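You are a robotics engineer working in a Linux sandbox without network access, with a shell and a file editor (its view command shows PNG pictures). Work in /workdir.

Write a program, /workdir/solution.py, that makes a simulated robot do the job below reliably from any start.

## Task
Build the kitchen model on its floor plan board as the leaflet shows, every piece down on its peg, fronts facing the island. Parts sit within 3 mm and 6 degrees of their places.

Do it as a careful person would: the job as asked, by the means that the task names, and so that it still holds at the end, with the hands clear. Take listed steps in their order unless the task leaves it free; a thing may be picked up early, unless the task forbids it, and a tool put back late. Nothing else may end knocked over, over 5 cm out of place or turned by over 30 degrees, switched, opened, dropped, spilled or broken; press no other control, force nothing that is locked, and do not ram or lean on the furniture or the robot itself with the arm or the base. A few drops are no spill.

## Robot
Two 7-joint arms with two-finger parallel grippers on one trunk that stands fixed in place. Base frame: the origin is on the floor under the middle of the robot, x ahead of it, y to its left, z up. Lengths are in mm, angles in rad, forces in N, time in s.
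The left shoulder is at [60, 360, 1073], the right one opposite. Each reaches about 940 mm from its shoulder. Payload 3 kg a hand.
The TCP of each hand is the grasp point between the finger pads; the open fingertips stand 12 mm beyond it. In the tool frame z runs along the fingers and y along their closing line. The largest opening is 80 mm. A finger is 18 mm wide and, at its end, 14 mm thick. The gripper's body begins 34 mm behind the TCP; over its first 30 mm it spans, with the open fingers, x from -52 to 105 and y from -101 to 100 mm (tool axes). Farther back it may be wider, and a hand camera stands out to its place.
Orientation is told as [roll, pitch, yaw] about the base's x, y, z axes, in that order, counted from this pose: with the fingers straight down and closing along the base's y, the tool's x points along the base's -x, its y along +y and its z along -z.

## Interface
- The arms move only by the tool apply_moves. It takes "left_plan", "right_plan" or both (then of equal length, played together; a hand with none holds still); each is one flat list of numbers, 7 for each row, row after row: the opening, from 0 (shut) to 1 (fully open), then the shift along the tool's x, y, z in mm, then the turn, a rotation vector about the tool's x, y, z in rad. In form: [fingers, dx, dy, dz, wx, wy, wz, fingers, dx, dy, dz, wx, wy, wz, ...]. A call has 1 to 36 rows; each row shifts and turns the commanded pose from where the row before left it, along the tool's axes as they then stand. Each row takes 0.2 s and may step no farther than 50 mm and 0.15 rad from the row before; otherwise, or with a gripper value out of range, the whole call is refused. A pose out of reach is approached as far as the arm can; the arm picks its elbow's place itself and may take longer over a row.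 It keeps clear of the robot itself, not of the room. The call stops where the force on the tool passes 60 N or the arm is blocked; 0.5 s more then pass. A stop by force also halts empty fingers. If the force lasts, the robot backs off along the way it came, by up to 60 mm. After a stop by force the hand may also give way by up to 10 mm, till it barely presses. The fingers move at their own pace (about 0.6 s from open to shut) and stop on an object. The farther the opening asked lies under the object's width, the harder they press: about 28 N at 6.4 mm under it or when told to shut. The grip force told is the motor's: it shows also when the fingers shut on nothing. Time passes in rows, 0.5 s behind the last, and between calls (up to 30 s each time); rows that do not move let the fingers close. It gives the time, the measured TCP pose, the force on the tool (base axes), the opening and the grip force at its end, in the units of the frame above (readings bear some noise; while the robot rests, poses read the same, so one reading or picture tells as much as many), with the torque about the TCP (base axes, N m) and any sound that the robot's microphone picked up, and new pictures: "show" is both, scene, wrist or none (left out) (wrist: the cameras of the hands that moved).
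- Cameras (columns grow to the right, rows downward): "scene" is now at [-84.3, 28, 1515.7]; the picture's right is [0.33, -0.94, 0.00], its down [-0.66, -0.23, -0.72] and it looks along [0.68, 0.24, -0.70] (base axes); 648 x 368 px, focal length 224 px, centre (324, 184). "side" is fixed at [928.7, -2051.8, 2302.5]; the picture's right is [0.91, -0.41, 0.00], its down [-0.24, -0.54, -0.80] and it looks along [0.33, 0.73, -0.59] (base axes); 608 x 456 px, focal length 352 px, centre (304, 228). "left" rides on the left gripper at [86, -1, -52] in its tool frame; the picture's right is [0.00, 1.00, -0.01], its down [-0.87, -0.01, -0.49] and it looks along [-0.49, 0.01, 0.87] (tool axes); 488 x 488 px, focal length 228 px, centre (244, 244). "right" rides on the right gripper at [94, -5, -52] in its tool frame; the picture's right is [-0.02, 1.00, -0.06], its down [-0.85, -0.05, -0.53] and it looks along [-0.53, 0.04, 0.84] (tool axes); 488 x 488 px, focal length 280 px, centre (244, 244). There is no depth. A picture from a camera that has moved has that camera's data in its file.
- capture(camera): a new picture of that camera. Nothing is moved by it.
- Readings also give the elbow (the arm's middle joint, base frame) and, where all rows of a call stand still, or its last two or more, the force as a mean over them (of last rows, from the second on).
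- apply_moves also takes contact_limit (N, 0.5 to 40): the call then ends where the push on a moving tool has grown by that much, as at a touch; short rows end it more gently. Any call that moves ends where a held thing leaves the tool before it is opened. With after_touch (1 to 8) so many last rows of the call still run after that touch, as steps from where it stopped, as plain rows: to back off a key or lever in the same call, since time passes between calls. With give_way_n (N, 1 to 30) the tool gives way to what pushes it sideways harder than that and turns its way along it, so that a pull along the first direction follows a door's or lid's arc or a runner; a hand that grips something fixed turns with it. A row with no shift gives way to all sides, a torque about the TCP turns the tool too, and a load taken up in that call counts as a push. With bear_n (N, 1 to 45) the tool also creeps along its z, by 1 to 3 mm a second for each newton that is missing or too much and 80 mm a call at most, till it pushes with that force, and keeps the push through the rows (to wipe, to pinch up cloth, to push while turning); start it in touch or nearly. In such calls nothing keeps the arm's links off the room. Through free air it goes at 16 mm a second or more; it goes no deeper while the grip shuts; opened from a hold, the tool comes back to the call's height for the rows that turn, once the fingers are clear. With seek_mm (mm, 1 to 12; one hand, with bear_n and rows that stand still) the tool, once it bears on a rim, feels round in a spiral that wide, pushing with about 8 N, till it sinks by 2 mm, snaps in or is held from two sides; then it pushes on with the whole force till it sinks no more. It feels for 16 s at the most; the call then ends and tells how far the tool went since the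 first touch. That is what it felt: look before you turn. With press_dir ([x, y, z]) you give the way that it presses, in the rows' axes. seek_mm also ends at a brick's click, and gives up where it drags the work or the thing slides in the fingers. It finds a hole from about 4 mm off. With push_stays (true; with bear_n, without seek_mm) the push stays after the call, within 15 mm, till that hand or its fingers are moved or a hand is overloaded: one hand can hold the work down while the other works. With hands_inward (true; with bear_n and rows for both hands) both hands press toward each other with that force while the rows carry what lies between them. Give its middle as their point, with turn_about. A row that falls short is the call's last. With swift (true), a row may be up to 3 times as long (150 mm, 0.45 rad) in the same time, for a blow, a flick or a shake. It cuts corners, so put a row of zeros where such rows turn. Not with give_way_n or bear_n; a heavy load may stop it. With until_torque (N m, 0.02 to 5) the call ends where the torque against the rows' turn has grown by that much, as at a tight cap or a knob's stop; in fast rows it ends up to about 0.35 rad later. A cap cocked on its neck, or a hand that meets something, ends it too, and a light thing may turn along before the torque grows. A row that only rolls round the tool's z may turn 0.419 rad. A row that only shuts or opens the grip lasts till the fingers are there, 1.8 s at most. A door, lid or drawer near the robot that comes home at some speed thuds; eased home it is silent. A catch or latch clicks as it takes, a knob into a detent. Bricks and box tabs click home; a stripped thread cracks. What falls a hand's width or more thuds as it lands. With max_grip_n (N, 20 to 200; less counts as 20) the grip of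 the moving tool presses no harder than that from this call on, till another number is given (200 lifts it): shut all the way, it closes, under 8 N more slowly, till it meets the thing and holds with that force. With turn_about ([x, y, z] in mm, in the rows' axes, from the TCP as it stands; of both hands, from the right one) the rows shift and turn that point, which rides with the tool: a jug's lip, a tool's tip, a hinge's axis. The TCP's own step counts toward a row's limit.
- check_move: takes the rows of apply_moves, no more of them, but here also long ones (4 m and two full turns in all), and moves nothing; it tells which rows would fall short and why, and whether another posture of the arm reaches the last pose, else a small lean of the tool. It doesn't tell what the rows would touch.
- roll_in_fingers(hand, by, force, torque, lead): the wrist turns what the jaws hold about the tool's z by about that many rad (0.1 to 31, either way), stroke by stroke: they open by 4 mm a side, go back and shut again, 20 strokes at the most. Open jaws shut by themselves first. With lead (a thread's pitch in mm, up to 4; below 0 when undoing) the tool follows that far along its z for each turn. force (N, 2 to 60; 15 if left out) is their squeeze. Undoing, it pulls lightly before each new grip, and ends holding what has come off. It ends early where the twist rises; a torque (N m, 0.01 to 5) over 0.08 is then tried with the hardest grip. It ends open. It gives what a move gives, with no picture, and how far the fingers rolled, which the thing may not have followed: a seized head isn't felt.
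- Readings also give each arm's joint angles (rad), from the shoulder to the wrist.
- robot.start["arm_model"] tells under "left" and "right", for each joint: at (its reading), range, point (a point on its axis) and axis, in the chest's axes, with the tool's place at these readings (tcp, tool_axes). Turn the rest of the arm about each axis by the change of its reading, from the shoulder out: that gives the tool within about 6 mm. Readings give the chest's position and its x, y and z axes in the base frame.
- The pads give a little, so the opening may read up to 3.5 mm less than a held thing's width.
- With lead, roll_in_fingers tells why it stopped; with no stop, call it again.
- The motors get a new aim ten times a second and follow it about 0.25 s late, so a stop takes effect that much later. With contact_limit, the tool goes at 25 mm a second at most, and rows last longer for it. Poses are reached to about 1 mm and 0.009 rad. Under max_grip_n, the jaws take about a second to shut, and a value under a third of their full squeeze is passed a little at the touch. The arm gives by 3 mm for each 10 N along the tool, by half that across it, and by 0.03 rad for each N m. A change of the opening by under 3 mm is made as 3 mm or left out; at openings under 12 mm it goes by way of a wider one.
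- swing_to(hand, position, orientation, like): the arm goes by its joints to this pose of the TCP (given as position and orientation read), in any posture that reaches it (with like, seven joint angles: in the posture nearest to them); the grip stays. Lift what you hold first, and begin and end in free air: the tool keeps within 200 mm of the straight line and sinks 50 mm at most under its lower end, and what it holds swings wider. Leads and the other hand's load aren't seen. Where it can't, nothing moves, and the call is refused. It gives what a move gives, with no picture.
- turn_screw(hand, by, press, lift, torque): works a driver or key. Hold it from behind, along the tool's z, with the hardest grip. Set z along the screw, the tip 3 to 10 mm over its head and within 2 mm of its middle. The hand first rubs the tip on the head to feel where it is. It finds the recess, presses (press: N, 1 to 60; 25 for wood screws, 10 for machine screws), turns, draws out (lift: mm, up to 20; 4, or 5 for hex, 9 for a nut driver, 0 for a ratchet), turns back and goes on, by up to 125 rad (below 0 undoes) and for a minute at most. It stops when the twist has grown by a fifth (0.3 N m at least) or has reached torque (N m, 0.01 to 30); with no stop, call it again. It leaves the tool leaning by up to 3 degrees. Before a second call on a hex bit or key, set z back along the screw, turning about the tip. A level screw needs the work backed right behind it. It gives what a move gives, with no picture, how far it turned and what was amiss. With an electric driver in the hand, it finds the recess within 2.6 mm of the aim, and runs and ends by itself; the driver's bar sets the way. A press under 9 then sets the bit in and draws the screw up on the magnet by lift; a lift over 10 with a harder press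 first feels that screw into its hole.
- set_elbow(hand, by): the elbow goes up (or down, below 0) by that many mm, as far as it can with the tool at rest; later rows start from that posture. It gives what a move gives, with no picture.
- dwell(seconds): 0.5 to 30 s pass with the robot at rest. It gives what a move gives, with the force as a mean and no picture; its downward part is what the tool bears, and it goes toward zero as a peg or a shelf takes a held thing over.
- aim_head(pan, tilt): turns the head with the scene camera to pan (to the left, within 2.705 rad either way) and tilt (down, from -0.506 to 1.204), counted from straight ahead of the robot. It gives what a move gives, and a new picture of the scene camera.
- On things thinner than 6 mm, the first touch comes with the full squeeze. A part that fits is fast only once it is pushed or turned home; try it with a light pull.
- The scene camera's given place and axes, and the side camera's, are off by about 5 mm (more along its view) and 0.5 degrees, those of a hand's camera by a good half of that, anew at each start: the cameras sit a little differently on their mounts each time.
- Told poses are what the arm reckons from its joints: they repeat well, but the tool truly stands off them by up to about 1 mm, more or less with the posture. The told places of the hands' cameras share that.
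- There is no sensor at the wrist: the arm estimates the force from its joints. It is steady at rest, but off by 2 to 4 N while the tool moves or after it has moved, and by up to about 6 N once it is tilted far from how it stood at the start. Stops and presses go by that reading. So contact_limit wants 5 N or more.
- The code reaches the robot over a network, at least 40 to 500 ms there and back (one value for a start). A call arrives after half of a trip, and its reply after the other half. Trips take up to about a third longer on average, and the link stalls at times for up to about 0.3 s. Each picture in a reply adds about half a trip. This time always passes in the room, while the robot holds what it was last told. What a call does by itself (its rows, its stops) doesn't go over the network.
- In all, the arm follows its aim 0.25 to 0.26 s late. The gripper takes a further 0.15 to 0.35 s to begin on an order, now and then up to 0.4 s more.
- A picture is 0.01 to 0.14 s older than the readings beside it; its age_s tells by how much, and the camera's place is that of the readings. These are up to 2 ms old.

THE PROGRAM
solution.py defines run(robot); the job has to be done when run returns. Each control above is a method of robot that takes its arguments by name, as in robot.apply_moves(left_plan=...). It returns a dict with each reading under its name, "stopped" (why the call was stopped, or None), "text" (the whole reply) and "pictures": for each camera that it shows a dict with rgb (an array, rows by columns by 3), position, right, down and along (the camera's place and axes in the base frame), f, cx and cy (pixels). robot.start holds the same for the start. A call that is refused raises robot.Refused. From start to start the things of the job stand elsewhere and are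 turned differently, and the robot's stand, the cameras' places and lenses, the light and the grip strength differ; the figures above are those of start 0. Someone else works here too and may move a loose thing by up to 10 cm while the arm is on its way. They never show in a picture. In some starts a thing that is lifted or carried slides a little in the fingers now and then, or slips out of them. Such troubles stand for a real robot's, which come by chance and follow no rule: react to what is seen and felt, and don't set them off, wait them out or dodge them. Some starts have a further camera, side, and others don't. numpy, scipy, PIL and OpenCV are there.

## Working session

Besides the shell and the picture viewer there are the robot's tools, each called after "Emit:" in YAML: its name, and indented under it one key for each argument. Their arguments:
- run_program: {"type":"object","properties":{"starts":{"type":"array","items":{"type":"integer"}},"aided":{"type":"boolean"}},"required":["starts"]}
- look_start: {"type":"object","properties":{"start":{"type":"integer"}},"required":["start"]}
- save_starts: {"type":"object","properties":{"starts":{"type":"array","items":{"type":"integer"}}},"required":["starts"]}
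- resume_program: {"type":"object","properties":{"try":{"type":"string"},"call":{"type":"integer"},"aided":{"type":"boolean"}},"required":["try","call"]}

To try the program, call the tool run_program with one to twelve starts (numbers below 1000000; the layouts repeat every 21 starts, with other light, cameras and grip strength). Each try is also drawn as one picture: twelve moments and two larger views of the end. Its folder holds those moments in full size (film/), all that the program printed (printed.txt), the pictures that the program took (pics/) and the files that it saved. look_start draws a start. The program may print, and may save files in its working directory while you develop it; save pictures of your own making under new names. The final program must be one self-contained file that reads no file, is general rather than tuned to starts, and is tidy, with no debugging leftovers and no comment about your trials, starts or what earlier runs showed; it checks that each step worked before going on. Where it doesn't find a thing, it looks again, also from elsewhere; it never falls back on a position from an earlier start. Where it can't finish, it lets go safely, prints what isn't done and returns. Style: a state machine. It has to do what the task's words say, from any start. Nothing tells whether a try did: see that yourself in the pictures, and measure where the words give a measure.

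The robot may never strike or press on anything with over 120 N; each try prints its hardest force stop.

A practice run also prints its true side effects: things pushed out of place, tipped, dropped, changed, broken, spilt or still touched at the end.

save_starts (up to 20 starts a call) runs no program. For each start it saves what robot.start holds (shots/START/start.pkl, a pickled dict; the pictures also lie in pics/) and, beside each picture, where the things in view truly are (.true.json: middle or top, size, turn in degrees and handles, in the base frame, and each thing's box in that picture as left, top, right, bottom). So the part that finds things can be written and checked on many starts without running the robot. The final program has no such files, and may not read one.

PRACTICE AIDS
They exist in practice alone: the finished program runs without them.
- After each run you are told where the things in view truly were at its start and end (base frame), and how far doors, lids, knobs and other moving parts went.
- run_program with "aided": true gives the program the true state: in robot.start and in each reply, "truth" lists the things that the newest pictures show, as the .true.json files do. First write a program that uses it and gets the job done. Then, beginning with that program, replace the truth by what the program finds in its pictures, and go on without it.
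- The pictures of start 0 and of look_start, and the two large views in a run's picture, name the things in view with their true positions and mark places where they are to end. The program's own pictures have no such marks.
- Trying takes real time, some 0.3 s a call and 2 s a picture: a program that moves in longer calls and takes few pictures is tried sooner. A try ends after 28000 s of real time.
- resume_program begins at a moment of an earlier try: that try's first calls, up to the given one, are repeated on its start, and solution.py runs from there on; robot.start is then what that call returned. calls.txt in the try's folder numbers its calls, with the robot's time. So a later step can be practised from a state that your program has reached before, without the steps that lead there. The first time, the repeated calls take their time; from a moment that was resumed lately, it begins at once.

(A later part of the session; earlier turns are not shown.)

```bash
cd /workdir; mkdir -p data; for d in runs/00[789]_start*; do s=${d##*start}; cp $d/log.pkl data/$s.pkl; echo $s $(sed -n 5p $d/log.txt | grep -o '(np.*') $(grep -c survey $d/log.txt) $(grep -E 'SHORT|no way' $d/log.txt); done
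```

```text
14 (np.float64(0.9722735674676525), 541) 22
0 0
1 (np.float64(0.9138276553106213), 499) 22
10 (np.float64(0.9382716049382716), 405) 22
2 (np.float64(0.8858195211786372), 543) 22
3 (np.float64(0.7775768535262206), 553) 22
4 (np.float64(0.819371727748691), 382) 22 SHORT (np.float64(24.56760745038458), np.float64(1.1446994579844096)) SHORT (np.float64(36.73564714892823), np.float64(0.017783499632847078))
5 (np.float64(0.8178571428571428), 560) 22
6 (np.float64(0.8823529411764706), 442) 22
7 (np.float64(0.9753593429158111), 487) 22
8 (np.float64(0.9679715302491103), 562) 22
9 (np.float64(0.7233009708737864), 412) 22
11 0
12 (np.float64(0.9426229508196722), 366) 22
13 (np.float64(0.9583333333333334), 528) 22
15 (np.float64(0.9725274725274725), 364) 22
16 (np.float64(0.9400826446280992), 484) 22
17 (np.float64(0.9786821705426356), 516) 22 SHORT (np.float64(241.1719001752223), np.float64(0.6226721918222726))
18 (np.float64(0.7277992277992278), 518) 22
19 (np.float64(0.9899799599198397), 499) 22
20 (np.float64(0.8203592814371258), 501) 22
21 (np.float64(0.9066937119675457), 493) 22cp: cannot stat 'runs/008_start0/log.pkl': No such file or directory
cp: cannot stat 'runs/009_start11/log.pkl': No such file or directory
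```

```bash
cd /workdir; ls dev dev/src data runs | head -120; wc -l dev/src/*
```

```text
data:
1.pkl
10.pkl
12.pkl
13.pkl
14.pkl
15.pkl
16.pkl
17.pkl
18.pkl
19.pkl
2.pkl
20.pkl
21.pkl
3.pkl
4.pkl
5.pkl
6.pkl
7.pkl
8.pkl
9.pkl

dev:
base.py
build.sh
collect.py
fitboard.py
ld.py
lib.py
mos.py
ortho0.py
src
t1.py
tr.py
viz.py

dev/src:
00_head.py
10_shapes.py
15_model.py
20_edges.py
30_find.py
40_arm.py

runs:
003_start12
004_start12
005_start1
005_start13
005_start14
006_start12
007_start14
008_start0
008_start1
008_start10
008_start2
008_start3
008_start4
008_start5
008_start6
008_start7
008_start8
008_start9
009_start11
009_start12
009_start13
009_start15
009_start16
009_start17
009_start18
009_start19
009_start20
009_start21
  163 dev/src/00_head.py
   86 dev/src/10_shapes.py
   43 dev/src/15_model.py
  178 dev/src/20_edges.py
   78 dev/src/30_find.py
  170 dev/src/40_arm.py
  718 total
```

```bash
cd /workdir/dev; cat src/00_head.py src/10_shapes.py src/15_model.py
```

```text
"""Builds the kitchen model on its floor plan board, in the order of the leaflet."""
import itertools

import cv2
import numpy as np
from scipy import ndimage
from scipy.optimize import linear_sum_assignment
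from scipy.spatial.transform import Rotation

HANDS = ("left", "right")
UP = np.array([0.0, 0.0, 1.0])
FINGERS_DOWN = np.diag([-1.0, 1.0, -1.0])


# ---------------------------------------------------------------- poses and boxes

def unit(v):
    v = np.asarray(v, float)
    return v / np.maximum(np.linalg.norm(v, axis=-1, keepdims=True), 1e-9)


def rot(vector):
    """Rotation matrix of a rotation vector."""
    return cv2.Rodrigues(np.array(vector, float))[0]


def rot_z(angle):
    c, s = np.cos(angle), np.sin(angle)
    return np.array([[c, -s, 0.0], [s, c, 0.0], [0.0, 0.0, 1.0]])


def rotvec(R):
    return Rotation.from_matrix(R).as_rotvec()


def pose(position=(0, 0, 0), R=None):
    T = np.eye(4)
    T[:3, 3] = position
    if R is not None:
        T[:3, :3] = R
    return T


def inv(T):
    return pose(-T[:3, :3].T @ T[:3, 3], T[:3, :3].T)


def apply(T, points):
    return np.asarray(points, float) @ T[:3, :3].T + T[:3, 3]


def shifted(T, by):
    return pose(T[:3, 3] + by, T[:3, :3])


def nudged(T, step, pivot=None):
    """T shifted by step[:3] and turned by step[3:] about the pivot, all in outer axes."""
    R = rot(step[3:])
    pivot = T[:3, 3] if pivot is None else pivot
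    return pose(R @ (T[:3, 3] - pivot) + pivot + step[:3], R @ T[:3, :3])


def yaw_of(T):
    return np.arctan2(T[1, 0], T[0, 0])


def wrap(angle):
    return (angle + np.pi) % (2 * np.pi) - np.pi


def apart(A, B):
    """Distance and angle between two poses."""
    cosine = (np.sum(A[:3, :3] * B[:3, :3]) - 1) / 2
    return np.linalg.norm(A[:3, 3] - B[:3, 3]), np.arccos(np.clip(cosine, -1, 1))


def between(A, B, share):
    R = A[:3, :3] @ rot(share * rotvec(A[:3, :3].T @ B[:3, :3]))
    return pose(A[:3, 3] + share * (B[:3, 3] - A[:3, 3]), R)


CORNER_SIGNS = np.array(list(itertools.product((-1.0, 1.0), repeat=3)))


class Boxes:
    """A set of oriented boxes: centres, axes (as columns) and half sizes."""

    def __init__(self, centres=(), axes=(), halves=()):
        self.centres = np.reshape(centres, (-1, 3))
        self.axes = np.reshape(axes, (-1, 3, 3))
        self.halves = np.reshape(halves, (-1, 3))

    @staticmethod
    def spanning(*spans):
        """Boxes from (x0, x1, y0, y1, z0, z1) spans."""
        spans = np.reshape(np.array(spans, float), (-1, 3, 2))
        return Boxes(spans.mean(2), [np.eye(3)] * len(spans), np.abs(spans[..., 1] - spans[..., 0]) / 2)

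    @staticmethod
    def union(sets):
        sets = [Boxes()] + list(sets)
        return Boxes(*(np.concatenate([getattr(b, k) for b in sets]) for k in ("centres", "axes", "halves")))

    def __len__(self):
        return len(self.centres)

    def __add__(self, other):
        return Boxes.union([self, other])

    def __getitem__(self, which):
        return Boxes(self.centres[which], self.axes[which], self.halves[which])

    def at(self, T, scale=1.0):
        return Boxes(apply(T, self.centres * scale), T[:3, :3] @ self.axes, self.halves * scale)

    def grown(self, by):
        return Boxes(self.centres, self.axes, self.halves + by)

    def corners(self):
        return self.centres[:, None] + (CORNER_SIGNS * self.halves[:, None]) @ self.axes.transpose(0, 2, 1)

    def extents(self):
        return (np.abs(self.axes) @ self.halves[..., None])[..., 0]

    def top(self):
        return np.max(self.centres[:, 2] + self.extents()[:, 2])

    def bottom(self):
        return np.min(self.centres[:, 2] - self.extents()[:, 2])

    def hide(self, eye, points):
        """Which points lie behind one of the boxes, seen from the eye."""
        if not len(self) or not len(points):
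            return np.zeros(len(points), bool)
        rays = points - eye
        towards = self.centres - eye
        along = np.clip(towards @ rays.T / np.sum(rays * rays, 1), 0, 1)
        miss = np.sum(towards ** 2, 1)[:, None] - 2 * along * (towards @ rays.T) + along ** 2 * np.sum(rays * rays, 1)
        box, ray = np.nonzero(miss < np.sum(self.halves ** 2, 1)[:, None])
        start = -np.einsum("ni,nij->nj", towards[box], self.axes[box])
        slope = 1 / (np.einsum("ni,nij->nj", rays[ray], self.axes[box]) + 1e-9)
        a, b = (-self.halves[box] - start) * slope, (self.halves[box] - start) * slope
        enter, leave = np.minimum(a, b).max(1), np.maximum(a, b).min(1)
        hidden = np.zeros(len(points), bool)
        hidden[ray[(enter < leave) & (enter < 1) & (leave > 0)]] = True
        return hidden

    def gaps(self, other, far=60.0):
        """For each pair of boxes a lower bound of the distance, at most `far`; below 0 they overlap."""
        offset = other.centres[None] - self.centres[:, None]
        gaps = (np.abs(offset) - self.extents()[:, None] - other.extents()[None]).max(2, initial=-1e9)
        i, j = np.nonzero(gaps < far)
        if len(i):
            A, B = self.axes[i].transpose(0, 2, 1), other.axes[j].transpose(0, 2, 1)
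            crossed = np.cross(A[:, :, None], B[:, None]).reshape(-1, 9, 3) + 1e-4 * A[:, :1]
            lines = np.concatenate([A, B, unit(crossed), unit(offset[i, j] + 1e-4)[:, None]], 1)
            reach = (np.abs(lines @ self.axes[i]) @ self.halves[i][..., None]
                     + np.abs(lines @ other.axes[j]) @ other.halves[j][..., None])
            gaps[i, j] = np.maximum(gaps[i, j], (np.abs(lines @ offset[i, j][..., None]) - reach).max((1, 2)))
        return np.minimum(gaps, far)

    def gap(self, other, far=60.0):
        return self.gaps(other, far).min(initial=far)


# ---------------------------------------------------------------- shapes

def rectangle(width, depth, x=0.0, y=0.0):
    return np.array([[-1, -1], [1, -1], [1, 1], [-1, 1]]) * [width / 2, depth / 2] + [x, y]


def circle(radius, x=0.0, y=0.0, sides=16):
    angles = np.arange(sides) * 2 * np.pi / sides
    return radius * np.stack([np.cos(angles), np.sin(angles)], 1) + [x, y]


def lifted(polygon, height):
    return np.column_stack([polygon, np.full(len(polygon), float(height))])


class Shape:
    """A rigid thing: edge samples to find it by, and boxes to keep clear of."""

    def __init__(self, spacing=3.0):
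        self.spacing = spacing
        self.boxes, self.cores = Boxes(), Boxes()
        self.samples = np.zeros((0, 6, 3))      # point, tangent, two face normals, two ways into those faces
        self.tones = np.zeros(0, "U5")

    @property
    def middle(self):
        corners = self.boxes.corners().reshape(-1, 3)
        return (corners.min(0) + corners.max(0)) / 2

    @property
    def size(self):
        return np.ptp(self.boxes.corners().reshape(-1, 3), axis=0)

    def edge(self, a, b, faces, tone):
        """Adds an edge between two faces (normal, middle); a face with a zero normal never counts."""
        count = max(1, int(round(np.linalg.norm(b - a) / self.spacing)))
        tangent = unit(b - a)
        ways = [unit(middle - a - tangent * (tangent @ (middle - a))) for _, middle in faces]
        rows = [[a + (b - a) * (i + 0.5) / count, tangent, faces[0][0], faces[1][0], *ways] for i in range(count)]
        self.samples = np.concatenate([self.samples, rows])
        self.tones = np.concatenate([self.tones, [tone] * count])

    def prism(self, polygon, z0, z1, tone=None, lid=True, upper=None):
        """Adds an upright convex prism. Without `lid` its top has another tone than its sides."""
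        low, high = lifted(polygon, z0), lifted(polygon if upper is None else upper, z1)
        (x0, y0, _), (x1, y1, _) = np.minimum(low, high).min(0), np.maximum(low, high).max(0)
        box = Boxes.spanning((x0, x1, y0, y1, z0, z1))
        self.boxes += box
        inner = np.minimum(np.ptp(low, axis=0), np.ptp(high, axis=0)) / 2 * (1 if len(low) == 4 else 0.7)
        self.cores += Boxes(box.centres, box.axes, [inner[0] - 0.3, inner[1] - 0.3, (z1 - z0) / 2 - 0.1])
        if tone:
            n = len(low)
            sides = [(unit(np.cross(low[(i + 1) % n] - low[i], high[i] - low[i])),
                      (low[i] + high[(i + 1) % n]) / 2) for i in range(n)]
            for i in range(n):
                self.edge(low[i], low[(i + 1) % n], (sides[i], (-UP, low.mean(0))), tone)
                self.edge(high[i], high[(i + 1) % n], (sides[i], (UP * lid, high.mean(0))), tone)
                self.edge(low[i], high[i], (sides[i], sides[i - 1]), tone)
        return self

    def printed(self, polygon, height):
        """Adds a thin dark line around a polygon on a level face."""
        ring = lifted(polygon, height)
        for a, b in zip(ring, np.roll(ring, -1, 0)):
            self.edge(a, b, ((UP, ring.mean(0)), (0 * UP, ring.mean(0))), "line")
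        return self

    def outline(self, eye):
        """Samples with exactly one of their faces turned to the eye: points, tangents, inward ways, tones."""
        facing = np.einsum("nfi,ni->nf", self.samples[:, 2:4], unit(eye - self.samples[:, 0]))
        first = facing[:, 0] > 0
        bare = ~self.samples[:, 3].any(1)
        pick = (first != (facing[:, 1] > 0)) & ~(bare & (facing[:, 0] < 0.1))
        rows = self.samples[pick]
        return rows[:, 0], rows[:, 1], np.where(first[pick, None], rows[:, 4], rows[:, 5]), self.tones[pick]


def hand_boxes(gap):
    """The gripper in its tool frame, without the camera: two fingertips, two finger roots, then the body."""
    half = gap / 2
    fingers = [(-9, 9, side * half, side * (half + 14.5), -8, 12) for side in (-1, 1)]
    roots = [(-11, 11, side * (half + 7), side * (half + 27), -34, -8) for side in (-1, 1)]
    return Boxes.spanning(*fingers, *roots, (-22, 22, -104, 103, -65, -34), (-30, 30, -106, 103, -125, -65),
                          (-53, -22, -16, 16, -82, -45), (-44, 44, -44, 44, -310, -105), (-72, 0, 0, 76, -158, -112))


# ---------------------------------------------------------------- the kit, at its nominal size
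# A piece's frame stands on its underside: x along its width, its front towards -y.
# The board's frame has x along the back row and y towards that row.

BOARD_SIZE, BOARD_TOP = (270, 210), 12.0
PEG_INSET, PEG_HEIGHT, PIN_RADIUS = 11.2, 6.5, 2.7
DEPTH, LOW, TALL = 30.0, 46.0, 108.0
TABLE_SIZE = (620, 960)

CABINETS = {    # width, height, then x, y and turn on the board
    "corner": (32, LOW, -106, 68.5, 0), "narrow cabinet": (38, LOW, -70, 68.5, 0),
    "drawers": (26, LOW, -37, 68.5, 0), "dishwasher": (29, LOW, -107, 38, np.pi / 2),
    "sink": (44, LOW, -107, 0.5, np.pi / 2), "wide cabinet": (54, LOW, -107, -49.5, np.pi / 2),
    "microwave": (30, TALL, -8, 68.5, 0), "fridge": (52, TALL, 34, 68.5, 0),
    "oven": (35, TALL, 78.5, 68.5, 0), "pantry": (25, TALL, 109.5, 68.5, 0)}
SEATS = {name: pose((x, y, BOARD_TOP), rot_z(turn)) for name, (_, _, x, y, turn) in CABINETS.items()}
SEATS.update({"wall": pose((-73, 92.5, BOARD_TOP)), "island": pose((12, -15.5, BOARD_TOP)),
              "left stool": pose((-9, -71.5, BOARD_TOP)), "right stool": pose((33, -71.5, BOARD_TOP))})
FOOTPRINTS = {name: (sizes[0], DEPTH) for name, sizes in CABINETS.items()}
FOOTPRINTS.update({"wall": (98, 16), "island": (76, 44)})
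STOOLS = ("left stool", "right stool")


def peg_outline(name, inset):
    width, depth = FOOTPRINTS[name]
    return apply(SEATS[name], lifted(rectangle(width - inset, depth - inset), 0))[:, :2]


def board_shape():
    shape = Shape(4.0).prism(rectangle(*BOARD_SIZE), 0, BOARD_TOP)
    for name in FOOTPRINTS:
        shape.printed(peg_outline(name, 0.5), BOARD_TOP)
        shape.prism(peg_outline(name, PEG_INSET), BOARD_TOP, BOARD_TOP + (15 if name == "wall" else 5.4), "wood")
    for name in STOOLS:
        shape.printed(circle(9.7, *SEATS[name][:2, 3]), BOARD_TOP)
        shape.prism(circle(PIN_RADIUS, *SEATS[name][:2, 3], sides=8), BOARD_TOP, BOARD_TOP + 5, "wood")
    return shape


BOARD = board_shape()
TABLE = Shape(12.0).prism(rectangle(*TABLE_SIZE), -1, 0, "plain")
```

```bash
cd /workdir/dev; cat src/20_edges.py src/30_find.py
```

```text
# ---------------------------------------------------------------- pictures and edge fitting

class Shot:
    """A picture of a hand camera. `mount` is that camera's calibration, shared by all its shots."""

    def __init__(self, picture, mount, tool, blockers):
        self.rgb, self.mount, self.tool, self.blockers = np.asarray(picture["rgb"]), mount, tool, blockers
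        u, _, v = np.linalg.svd(np.array([picture["right"], picture["down"], picture["along"]], float).T)
        self.told = pose(picture["position"], u @ v)
        self.f, self.centre = picture["f"], np.array([picture["cx"] - 0.5, picture["cy"] - 0.5])
        self._channels = {}

    @property
    def camera(self):
        return self.told @ pose(self.mount[:3], rot(self.mount[3:6]))

    @property
    def eye(self):
        return self.camera[:3, 3]

    def project(self, points, camera=None):
        local = apply(inv(self.camera if camera is None else camera), points)
        return self.centre + self.f * local[..., :2] / np.maximum(local[..., 2:], 1e-3)

    def rays(self, pixels):
        local = (np.asarray(pixels, float) - self.centre) / self.f
        return np.concatenate([local, np.ones_like(local[..., :1])], -1) @ self.camera[:3, :3].T

    def on_plane(self, pixels, height):
        rays = self.rays(pixels)
        return self.eye + rays * (height - self.eye[2]) / np.minimum(rays[..., 2:], -1e-3)

    def frames(self, pixels, border=3):
        return np.all((pixels > border) & (pixels < np.array(self.rgb.shape[1::-1]) - 1 - border), -1)

    def sees(self, points, blockers=Boxes(), border=3):
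        seen = self.frames(self.project(points), border)
        seen[seen] = ~(self.blockers + blockers).hide(self.eye, points[seen])
        return seen

    def channel(self, name):
        """The picture as brightness, as colour, or as the likeness to one of the model's tones."""
        if name not in self._channels:
            rgb = self.rgb.astype(np.float32)
            if name == "colour":
                return rgb
            if name == "grey":
                image = rgb.mean(2)
            else:
                r, g, b = cv2.split(cv2.GaussianBlur(rgb, (0, 0), 0.6))
                high, low = {"wood": (r, b), "red": (r, g), "blue": (b, r)}[name]
                image = (high - low) / (high + low + 30)
            self._channels[name] = image
        return self._channels[name]


def sample(image, pixels):
    """Bilinear values of an image at an array of pixels."""
    flat = np.clip(pixels, -9, 9999).reshape(-1, 2).astype(np.float32)
    padded = np.concatenate([flat, np.zeros((512 - len(flat) % 512, 2), np.float32)]).reshape(-1, 512, 2)
    values = cv2.remap(image, padded, None, cv2.INTER_LINEAR, borderMode=cv2.BORDER_REPLICATE)
    return values.reshape((-1,) + image.shape[2:])[:len(flat)].reshape(pixels.shape[:-1] + image.shape[2:])


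def edge_response(shot, tone, pixels, normals, offsets):
    """How much the picture looks like the edge of that tone at each offset along the outward normals.

    The offsets step by half a pixel. A response over 1 is a clear edge.
    """
    wide = np.concatenate([offsets[0] + np.arange(-4, 0) / 2, offsets, offsets[-1] + np.arange(1, 5) / 2])
    sideways = np.array([-1.0, 0.0, 1.0])[:, None, None, None] * (normals[:, None, ::-1] * [1, -1])
    name = {"dark": "grey", "line": "grey", "plain": "colour"}.get(tone, tone)
    profile = sample(shot.channel(name), pixels[:, None] + wide[:, None] * normals[:, None] + sideways).mean(0)
    step = profile[:, 5:-3] - profile[:, 3:-5]
    if tone == "line":
        sides = np.minimum(profile[:, 7:-1], profile[:, 1:-7]) * 0.5 + (profile[:, 7:-1] + profile[:, 1:-7]) * 0.25
        return (sides - profile[:, 4:-4]) / (0.06 * profile.mean(1, keepdims=True) + 2)
    if tone == "dark":
        inside = ndimage.uniform_filter1d(profile[:, :-8], 3, axis=1)
        return step / (0.08 * profile.max(1, keepdims=True) + 4) * (inside < 0.72 * profile[:, 8:] + 0.1 * step)
    if tone == "plain":
        return np.linalg.norm(step, axis=2) / (0.04 * profile.mean((1, 2))[:, None] + 4)
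    return -step / 0.035


def find_edges(shot, tone, pixels, normals, reach):
    """Offsets along the normals of the best edges within reach, and which were found at all."""
    offsets = np.arange(-np.ceil(reach * 2) - 1, np.ceil(reach * 2) + 2) / 2
    response = edge_response(shot, tone, pixels, normals, offsets)
    before, here, after = response[:, :-2], response[:, 1:-1], response[:, 2:]
    peaks = (here >= before) & (here > after) & (here > 1)
    merit = peaks * np.sqrt(np.abs(here)) * np.exp(-0.5 * (offsets[1:-1] / reach) ** 2)
    best = np.arange(len(pixels)), merit.argmax(1)
    bend = np.minimum(before[best] - 2 * here[best] + after[best], -1e-6)
    return offsets[1:-1][best[1]] + np.clip(0.25 * (before[best] - after[best]) / bend, -0.25, 0.25), peaks[best]


def outline_in(shot, shape, T, scale, blockers):
    """The shape's visible edge samples in a shot: own points, tones, pixels and outward normals."""
    eye = apply(inv(T), shot.eye) / scale
    points, tangents, inwards, tones = shape.outline(eye)
    world = apply(T, points * scale)
    seen = shot.sees(world, blockers, 4)
    seen[seen] = ~shape.cores.hide(eye, points[seen])
    points, tones, world = points[seen], tones[seen], world[seen]
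    pixels, ahead, inside = shot.project(
        np.array([world, world + tangents[seen] @ T[:3, :3].T, world + inwards[seen] @ T[:3, :3].T]))
    normals = unit((ahead - pixels)[:, ::-1] * [1, -1])
    normals[np.sum(normals * (inside - pixels), 1) > 0] *= -1
    return points, tones, pixels, normals


class Match:
    """The edges of a shape that were found in one shot."""

    def __init__(self, shot, shape, T, scale, blockers, reach):
        points, tones, pixels, normals = outline_in(shot, shape, T, scale, blockers)
        offsets, found = np.zeros(len(points)), np.zeros(len(points), bool)
        for tone in set(tones):
            pick = tones == tone
            offsets[pick], found[pick] = find_edges(shot, tone, pixels[pick], normals[pick], reach)
        self.shot, self.expected = shot, len(points)
        self.points, self.normals, self.offsets = points[found], normals[found], offsets[found]
        self.targets = np.sum(pixels * normals, 1)[found] + self.offsets

    def errors(self, T, scale, camera=None):
        return np.sum(self.shot.project(apply(T, self.points * scale), camera) * self.normals, 1) - self.targets


def robust_solve(errors, x, spread, width, rounds=3):
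    """Gauss-Newton with a redescending loss of that width (px) and a prior of that spread around zero."""
    free = np.flatnonzero(spread)
    x = np.array(x, float)
    now = errors(x)
    slopes = np.array([(errors(x + 1e-3 * spread[i] * np.eye(len(x))[i]) - now) / 1e-3 for i in free]).T
    for _ in range(rounds):
        weights = 2.0 / (1 + (now / width) ** 2) ** 2
        normal = slopes.T @ (slopes * weights[:, None]) + np.eye(len(free))
        step = -np.linalg.solve(normal, slopes.T @ (weights * now) + x[free] / spread[free])
        x[free] += step * spread[free]
        now = now + slopes @ step
    return x


def agreement(shots, shape, T, scale, blockers=Boxes(), slack=1.2):
    """The share of a shape's visible edges that the shots show at that pose, and how many are visible."""
    matches = [Match(shot, shape, T, scale, blockers, slack) for shot in shots]
    expected = sum(m.expected for m in matches)
    return sum(np.sum(np.abs(m.offsets) < slack) for m in matches) / max(expected, 1), expected


def fit_pose(shots, shape, T, scale, blockers, spread, reaches=(6, 3, 1.5), axes=np.eye(3)):
    """Moves a shape onto its edges in the shots; returns the pose and the stretch along its own axes.

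    spread tells how far it may be off: three shifts and three turns in the given axes, and
    optionally three stretches. What has no spread is held.
    """
    spread = np.concatenate([spread, np.zeros(9 - len(spread))])
    pivot = apply(T, shape.middle * scale)

    def moved(x):
        return nudged(T, np.concatenate([axes @ x[:3], axes @ x[3:6]]), pivot), scale * (1 + x[6:])

    x = np.zeros(9)
    for reach in reaches:
        matches = [m for m in (Match(shot, shape, *moved(x), blockers, reach) for shot in shots) if len(m.points)]
        if not matches:
            break
        cameras = [m.shot.camera for m in matches]

        def errors(x):
            placed = moved(x)
            return np.concatenate([m.errors(*placed, camera) for m, camera in zip(matches, cameras)])

        x = robust_solve(errors, x, spread, max(0.5 * reach, 0.7))
    return moved(x)[0], 1 + x[6:]


# ---------------------------------------------------------------- finding things

def level_grid(low, high, step, height):
    """Points of a level grid; rows run along y, columns along x."""
    x, y = np.meshgrid(np.arange(low[0], high[0], step), np.arange(low[1], high[1], step))
    return np.stack([x, y, np.full(x.shape, float(height))], -1)


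def guess_board(shot, height):
    """Best match of the pegs' pattern in one shot, on a table of about that height: merit, pose, scale."""
    step, half = 4.0, 40
    grid = level_grid((100, -500), (1150, 800), step, height + BOARD_TOP + 4)
    pixels = shot.project(grid)
    wood = sample(shot.channel("wood"), pixels)
    wood = np.clip(wood - cv2.morphologyEx(wood, cv2.MORPH_OPEN, np.ones((13, 13))), 0, 0.15) * shot.frames(pixels)
    best = (-1, None, None)
    for scale, yaw in itertools.product((0.93, 1.0, 1.07), np.radians(np.arange(0, 360, 5))):
        pattern = np.zeros((8 * half, 8 * half), np.float32)
        for name in FOOTPRINTS:
            outline = peg_outline(name, PEG_INSET) * scale @ rot_z(yaw)[:2, :2].T
            cv2.fillConvexPoly(pattern, np.int32(np.round((outline / step + half) * 4)), 1.0)
        pattern = cv2.resize(pattern, (2 * half, 2 * half), interpolation=cv2.INTER_AREA)
        pattern -= cv2.GaussianBlur(pattern, (0, 0), 4)
        _, merit, _, (column, row) = cv2.minMaxLoc(cv2.matchTemplate(wood, pattern, cv2.TM_CCORR))
        merit /= 0.15 * pattern[pattern > 0].sum()
        if merit > best[0]:
            best = (merit, pose((*grid[row + half, column + half, :2], height), rot_z(yaw)), scale)
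    return best


def fit_board(shots, board, scale, blockers, reaches, mounts=()):
    """Refines the board's pose and the kit's scale; the given camera mounts are calibrated in place."""
    spread = np.array([30, 30, 30, 0.1, 0.06] + [2, 2, 4, 0.007, 0.007, 0.007] * len(mounts))

    def moved(x):
        for i, mount in enumerate(mounts):
            mount[:] = x[5 + 6 * i:11 + 6 * i]
        return nudged(board, np.array([*x[:3], 0, 0, x[3]])), scale * (1 + x[4])

    x = np.concatenate([np.zeros(5), *mounts])
    for reach in reaches:
        matches = [Match(shot, BOARD, *moved(x), blockers, reach) for shot in shots]

        def errors(x):
            placed = moved(x)
            return np.concatenate([m.errors(*placed) for m in matches])

        x = robust_solve(errors, x, spread, max(0.5 * reach, 0.7))
    return moved(x)


def guess_table(shots, board):
    """The table top's pose: the rectangle round the board that follows the most edges."""
    step = 5.0
    grid = level_grid(board[:2, 3] - 800, board[:2, 3] + 800, step, board[2, 3])
    strength, count = np.zeros((3,) + grid.shape[:2], np.float32), np.full(grid.shape[:2], 0.5, np.float32)
    for shot in shots:
        seen = ndimage.binary_erosion(shot.sees(grid.reshape(-1, 3)).reshape(grid.shape[:2]), iterations=3)
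        image = cv2.GaussianBlur(np.log(sample(shot.channel("colour"), shot.project(grid)) + 20), (0, 0), 1.2)
        dy, dx = np.gradient(image, axis=(0, 1))
        tensor = np.array([dx * dx, dx * dy, dy * dy]).sum(3)
        strength += seen * tensor / (tensor[0] + tensor[2] + 0.03 ** 2)
        count += seen
    xx, xy, yy = strength / count
    best, half = (-1, None), 120
    for yaw in np.radians(np.arange(-40, 41, 1.0)):
        across = (xx - yy) * np.cos(2 * yaw) + 2 * xy * np.sin(2 * yaw)
        ring = np.int32(np.round(rectangle(*TABLE_SIZE) @ rot_z(yaw)[:2, :2].T / step + half))
        pattern = np.zeros((2 * half, 2 * half), np.float32)
        for i in range(4):
            cv2.line(pattern, ring[i - 1].tolist(), ring[i].tolist(), -1.0 if i % 2 else 1.0)
        _, merit, _, (column, row) = cv2.minMaxLoc(cv2.matchTemplate(np.float32(across), pattern, cv2.TM_CCORR))
        merit /= np.abs(pattern).sum()
        if merit > best[0]:
            best = (merit, pose(grid[row + half, column + half], rot_z(yaw)))
    return best[1]
```

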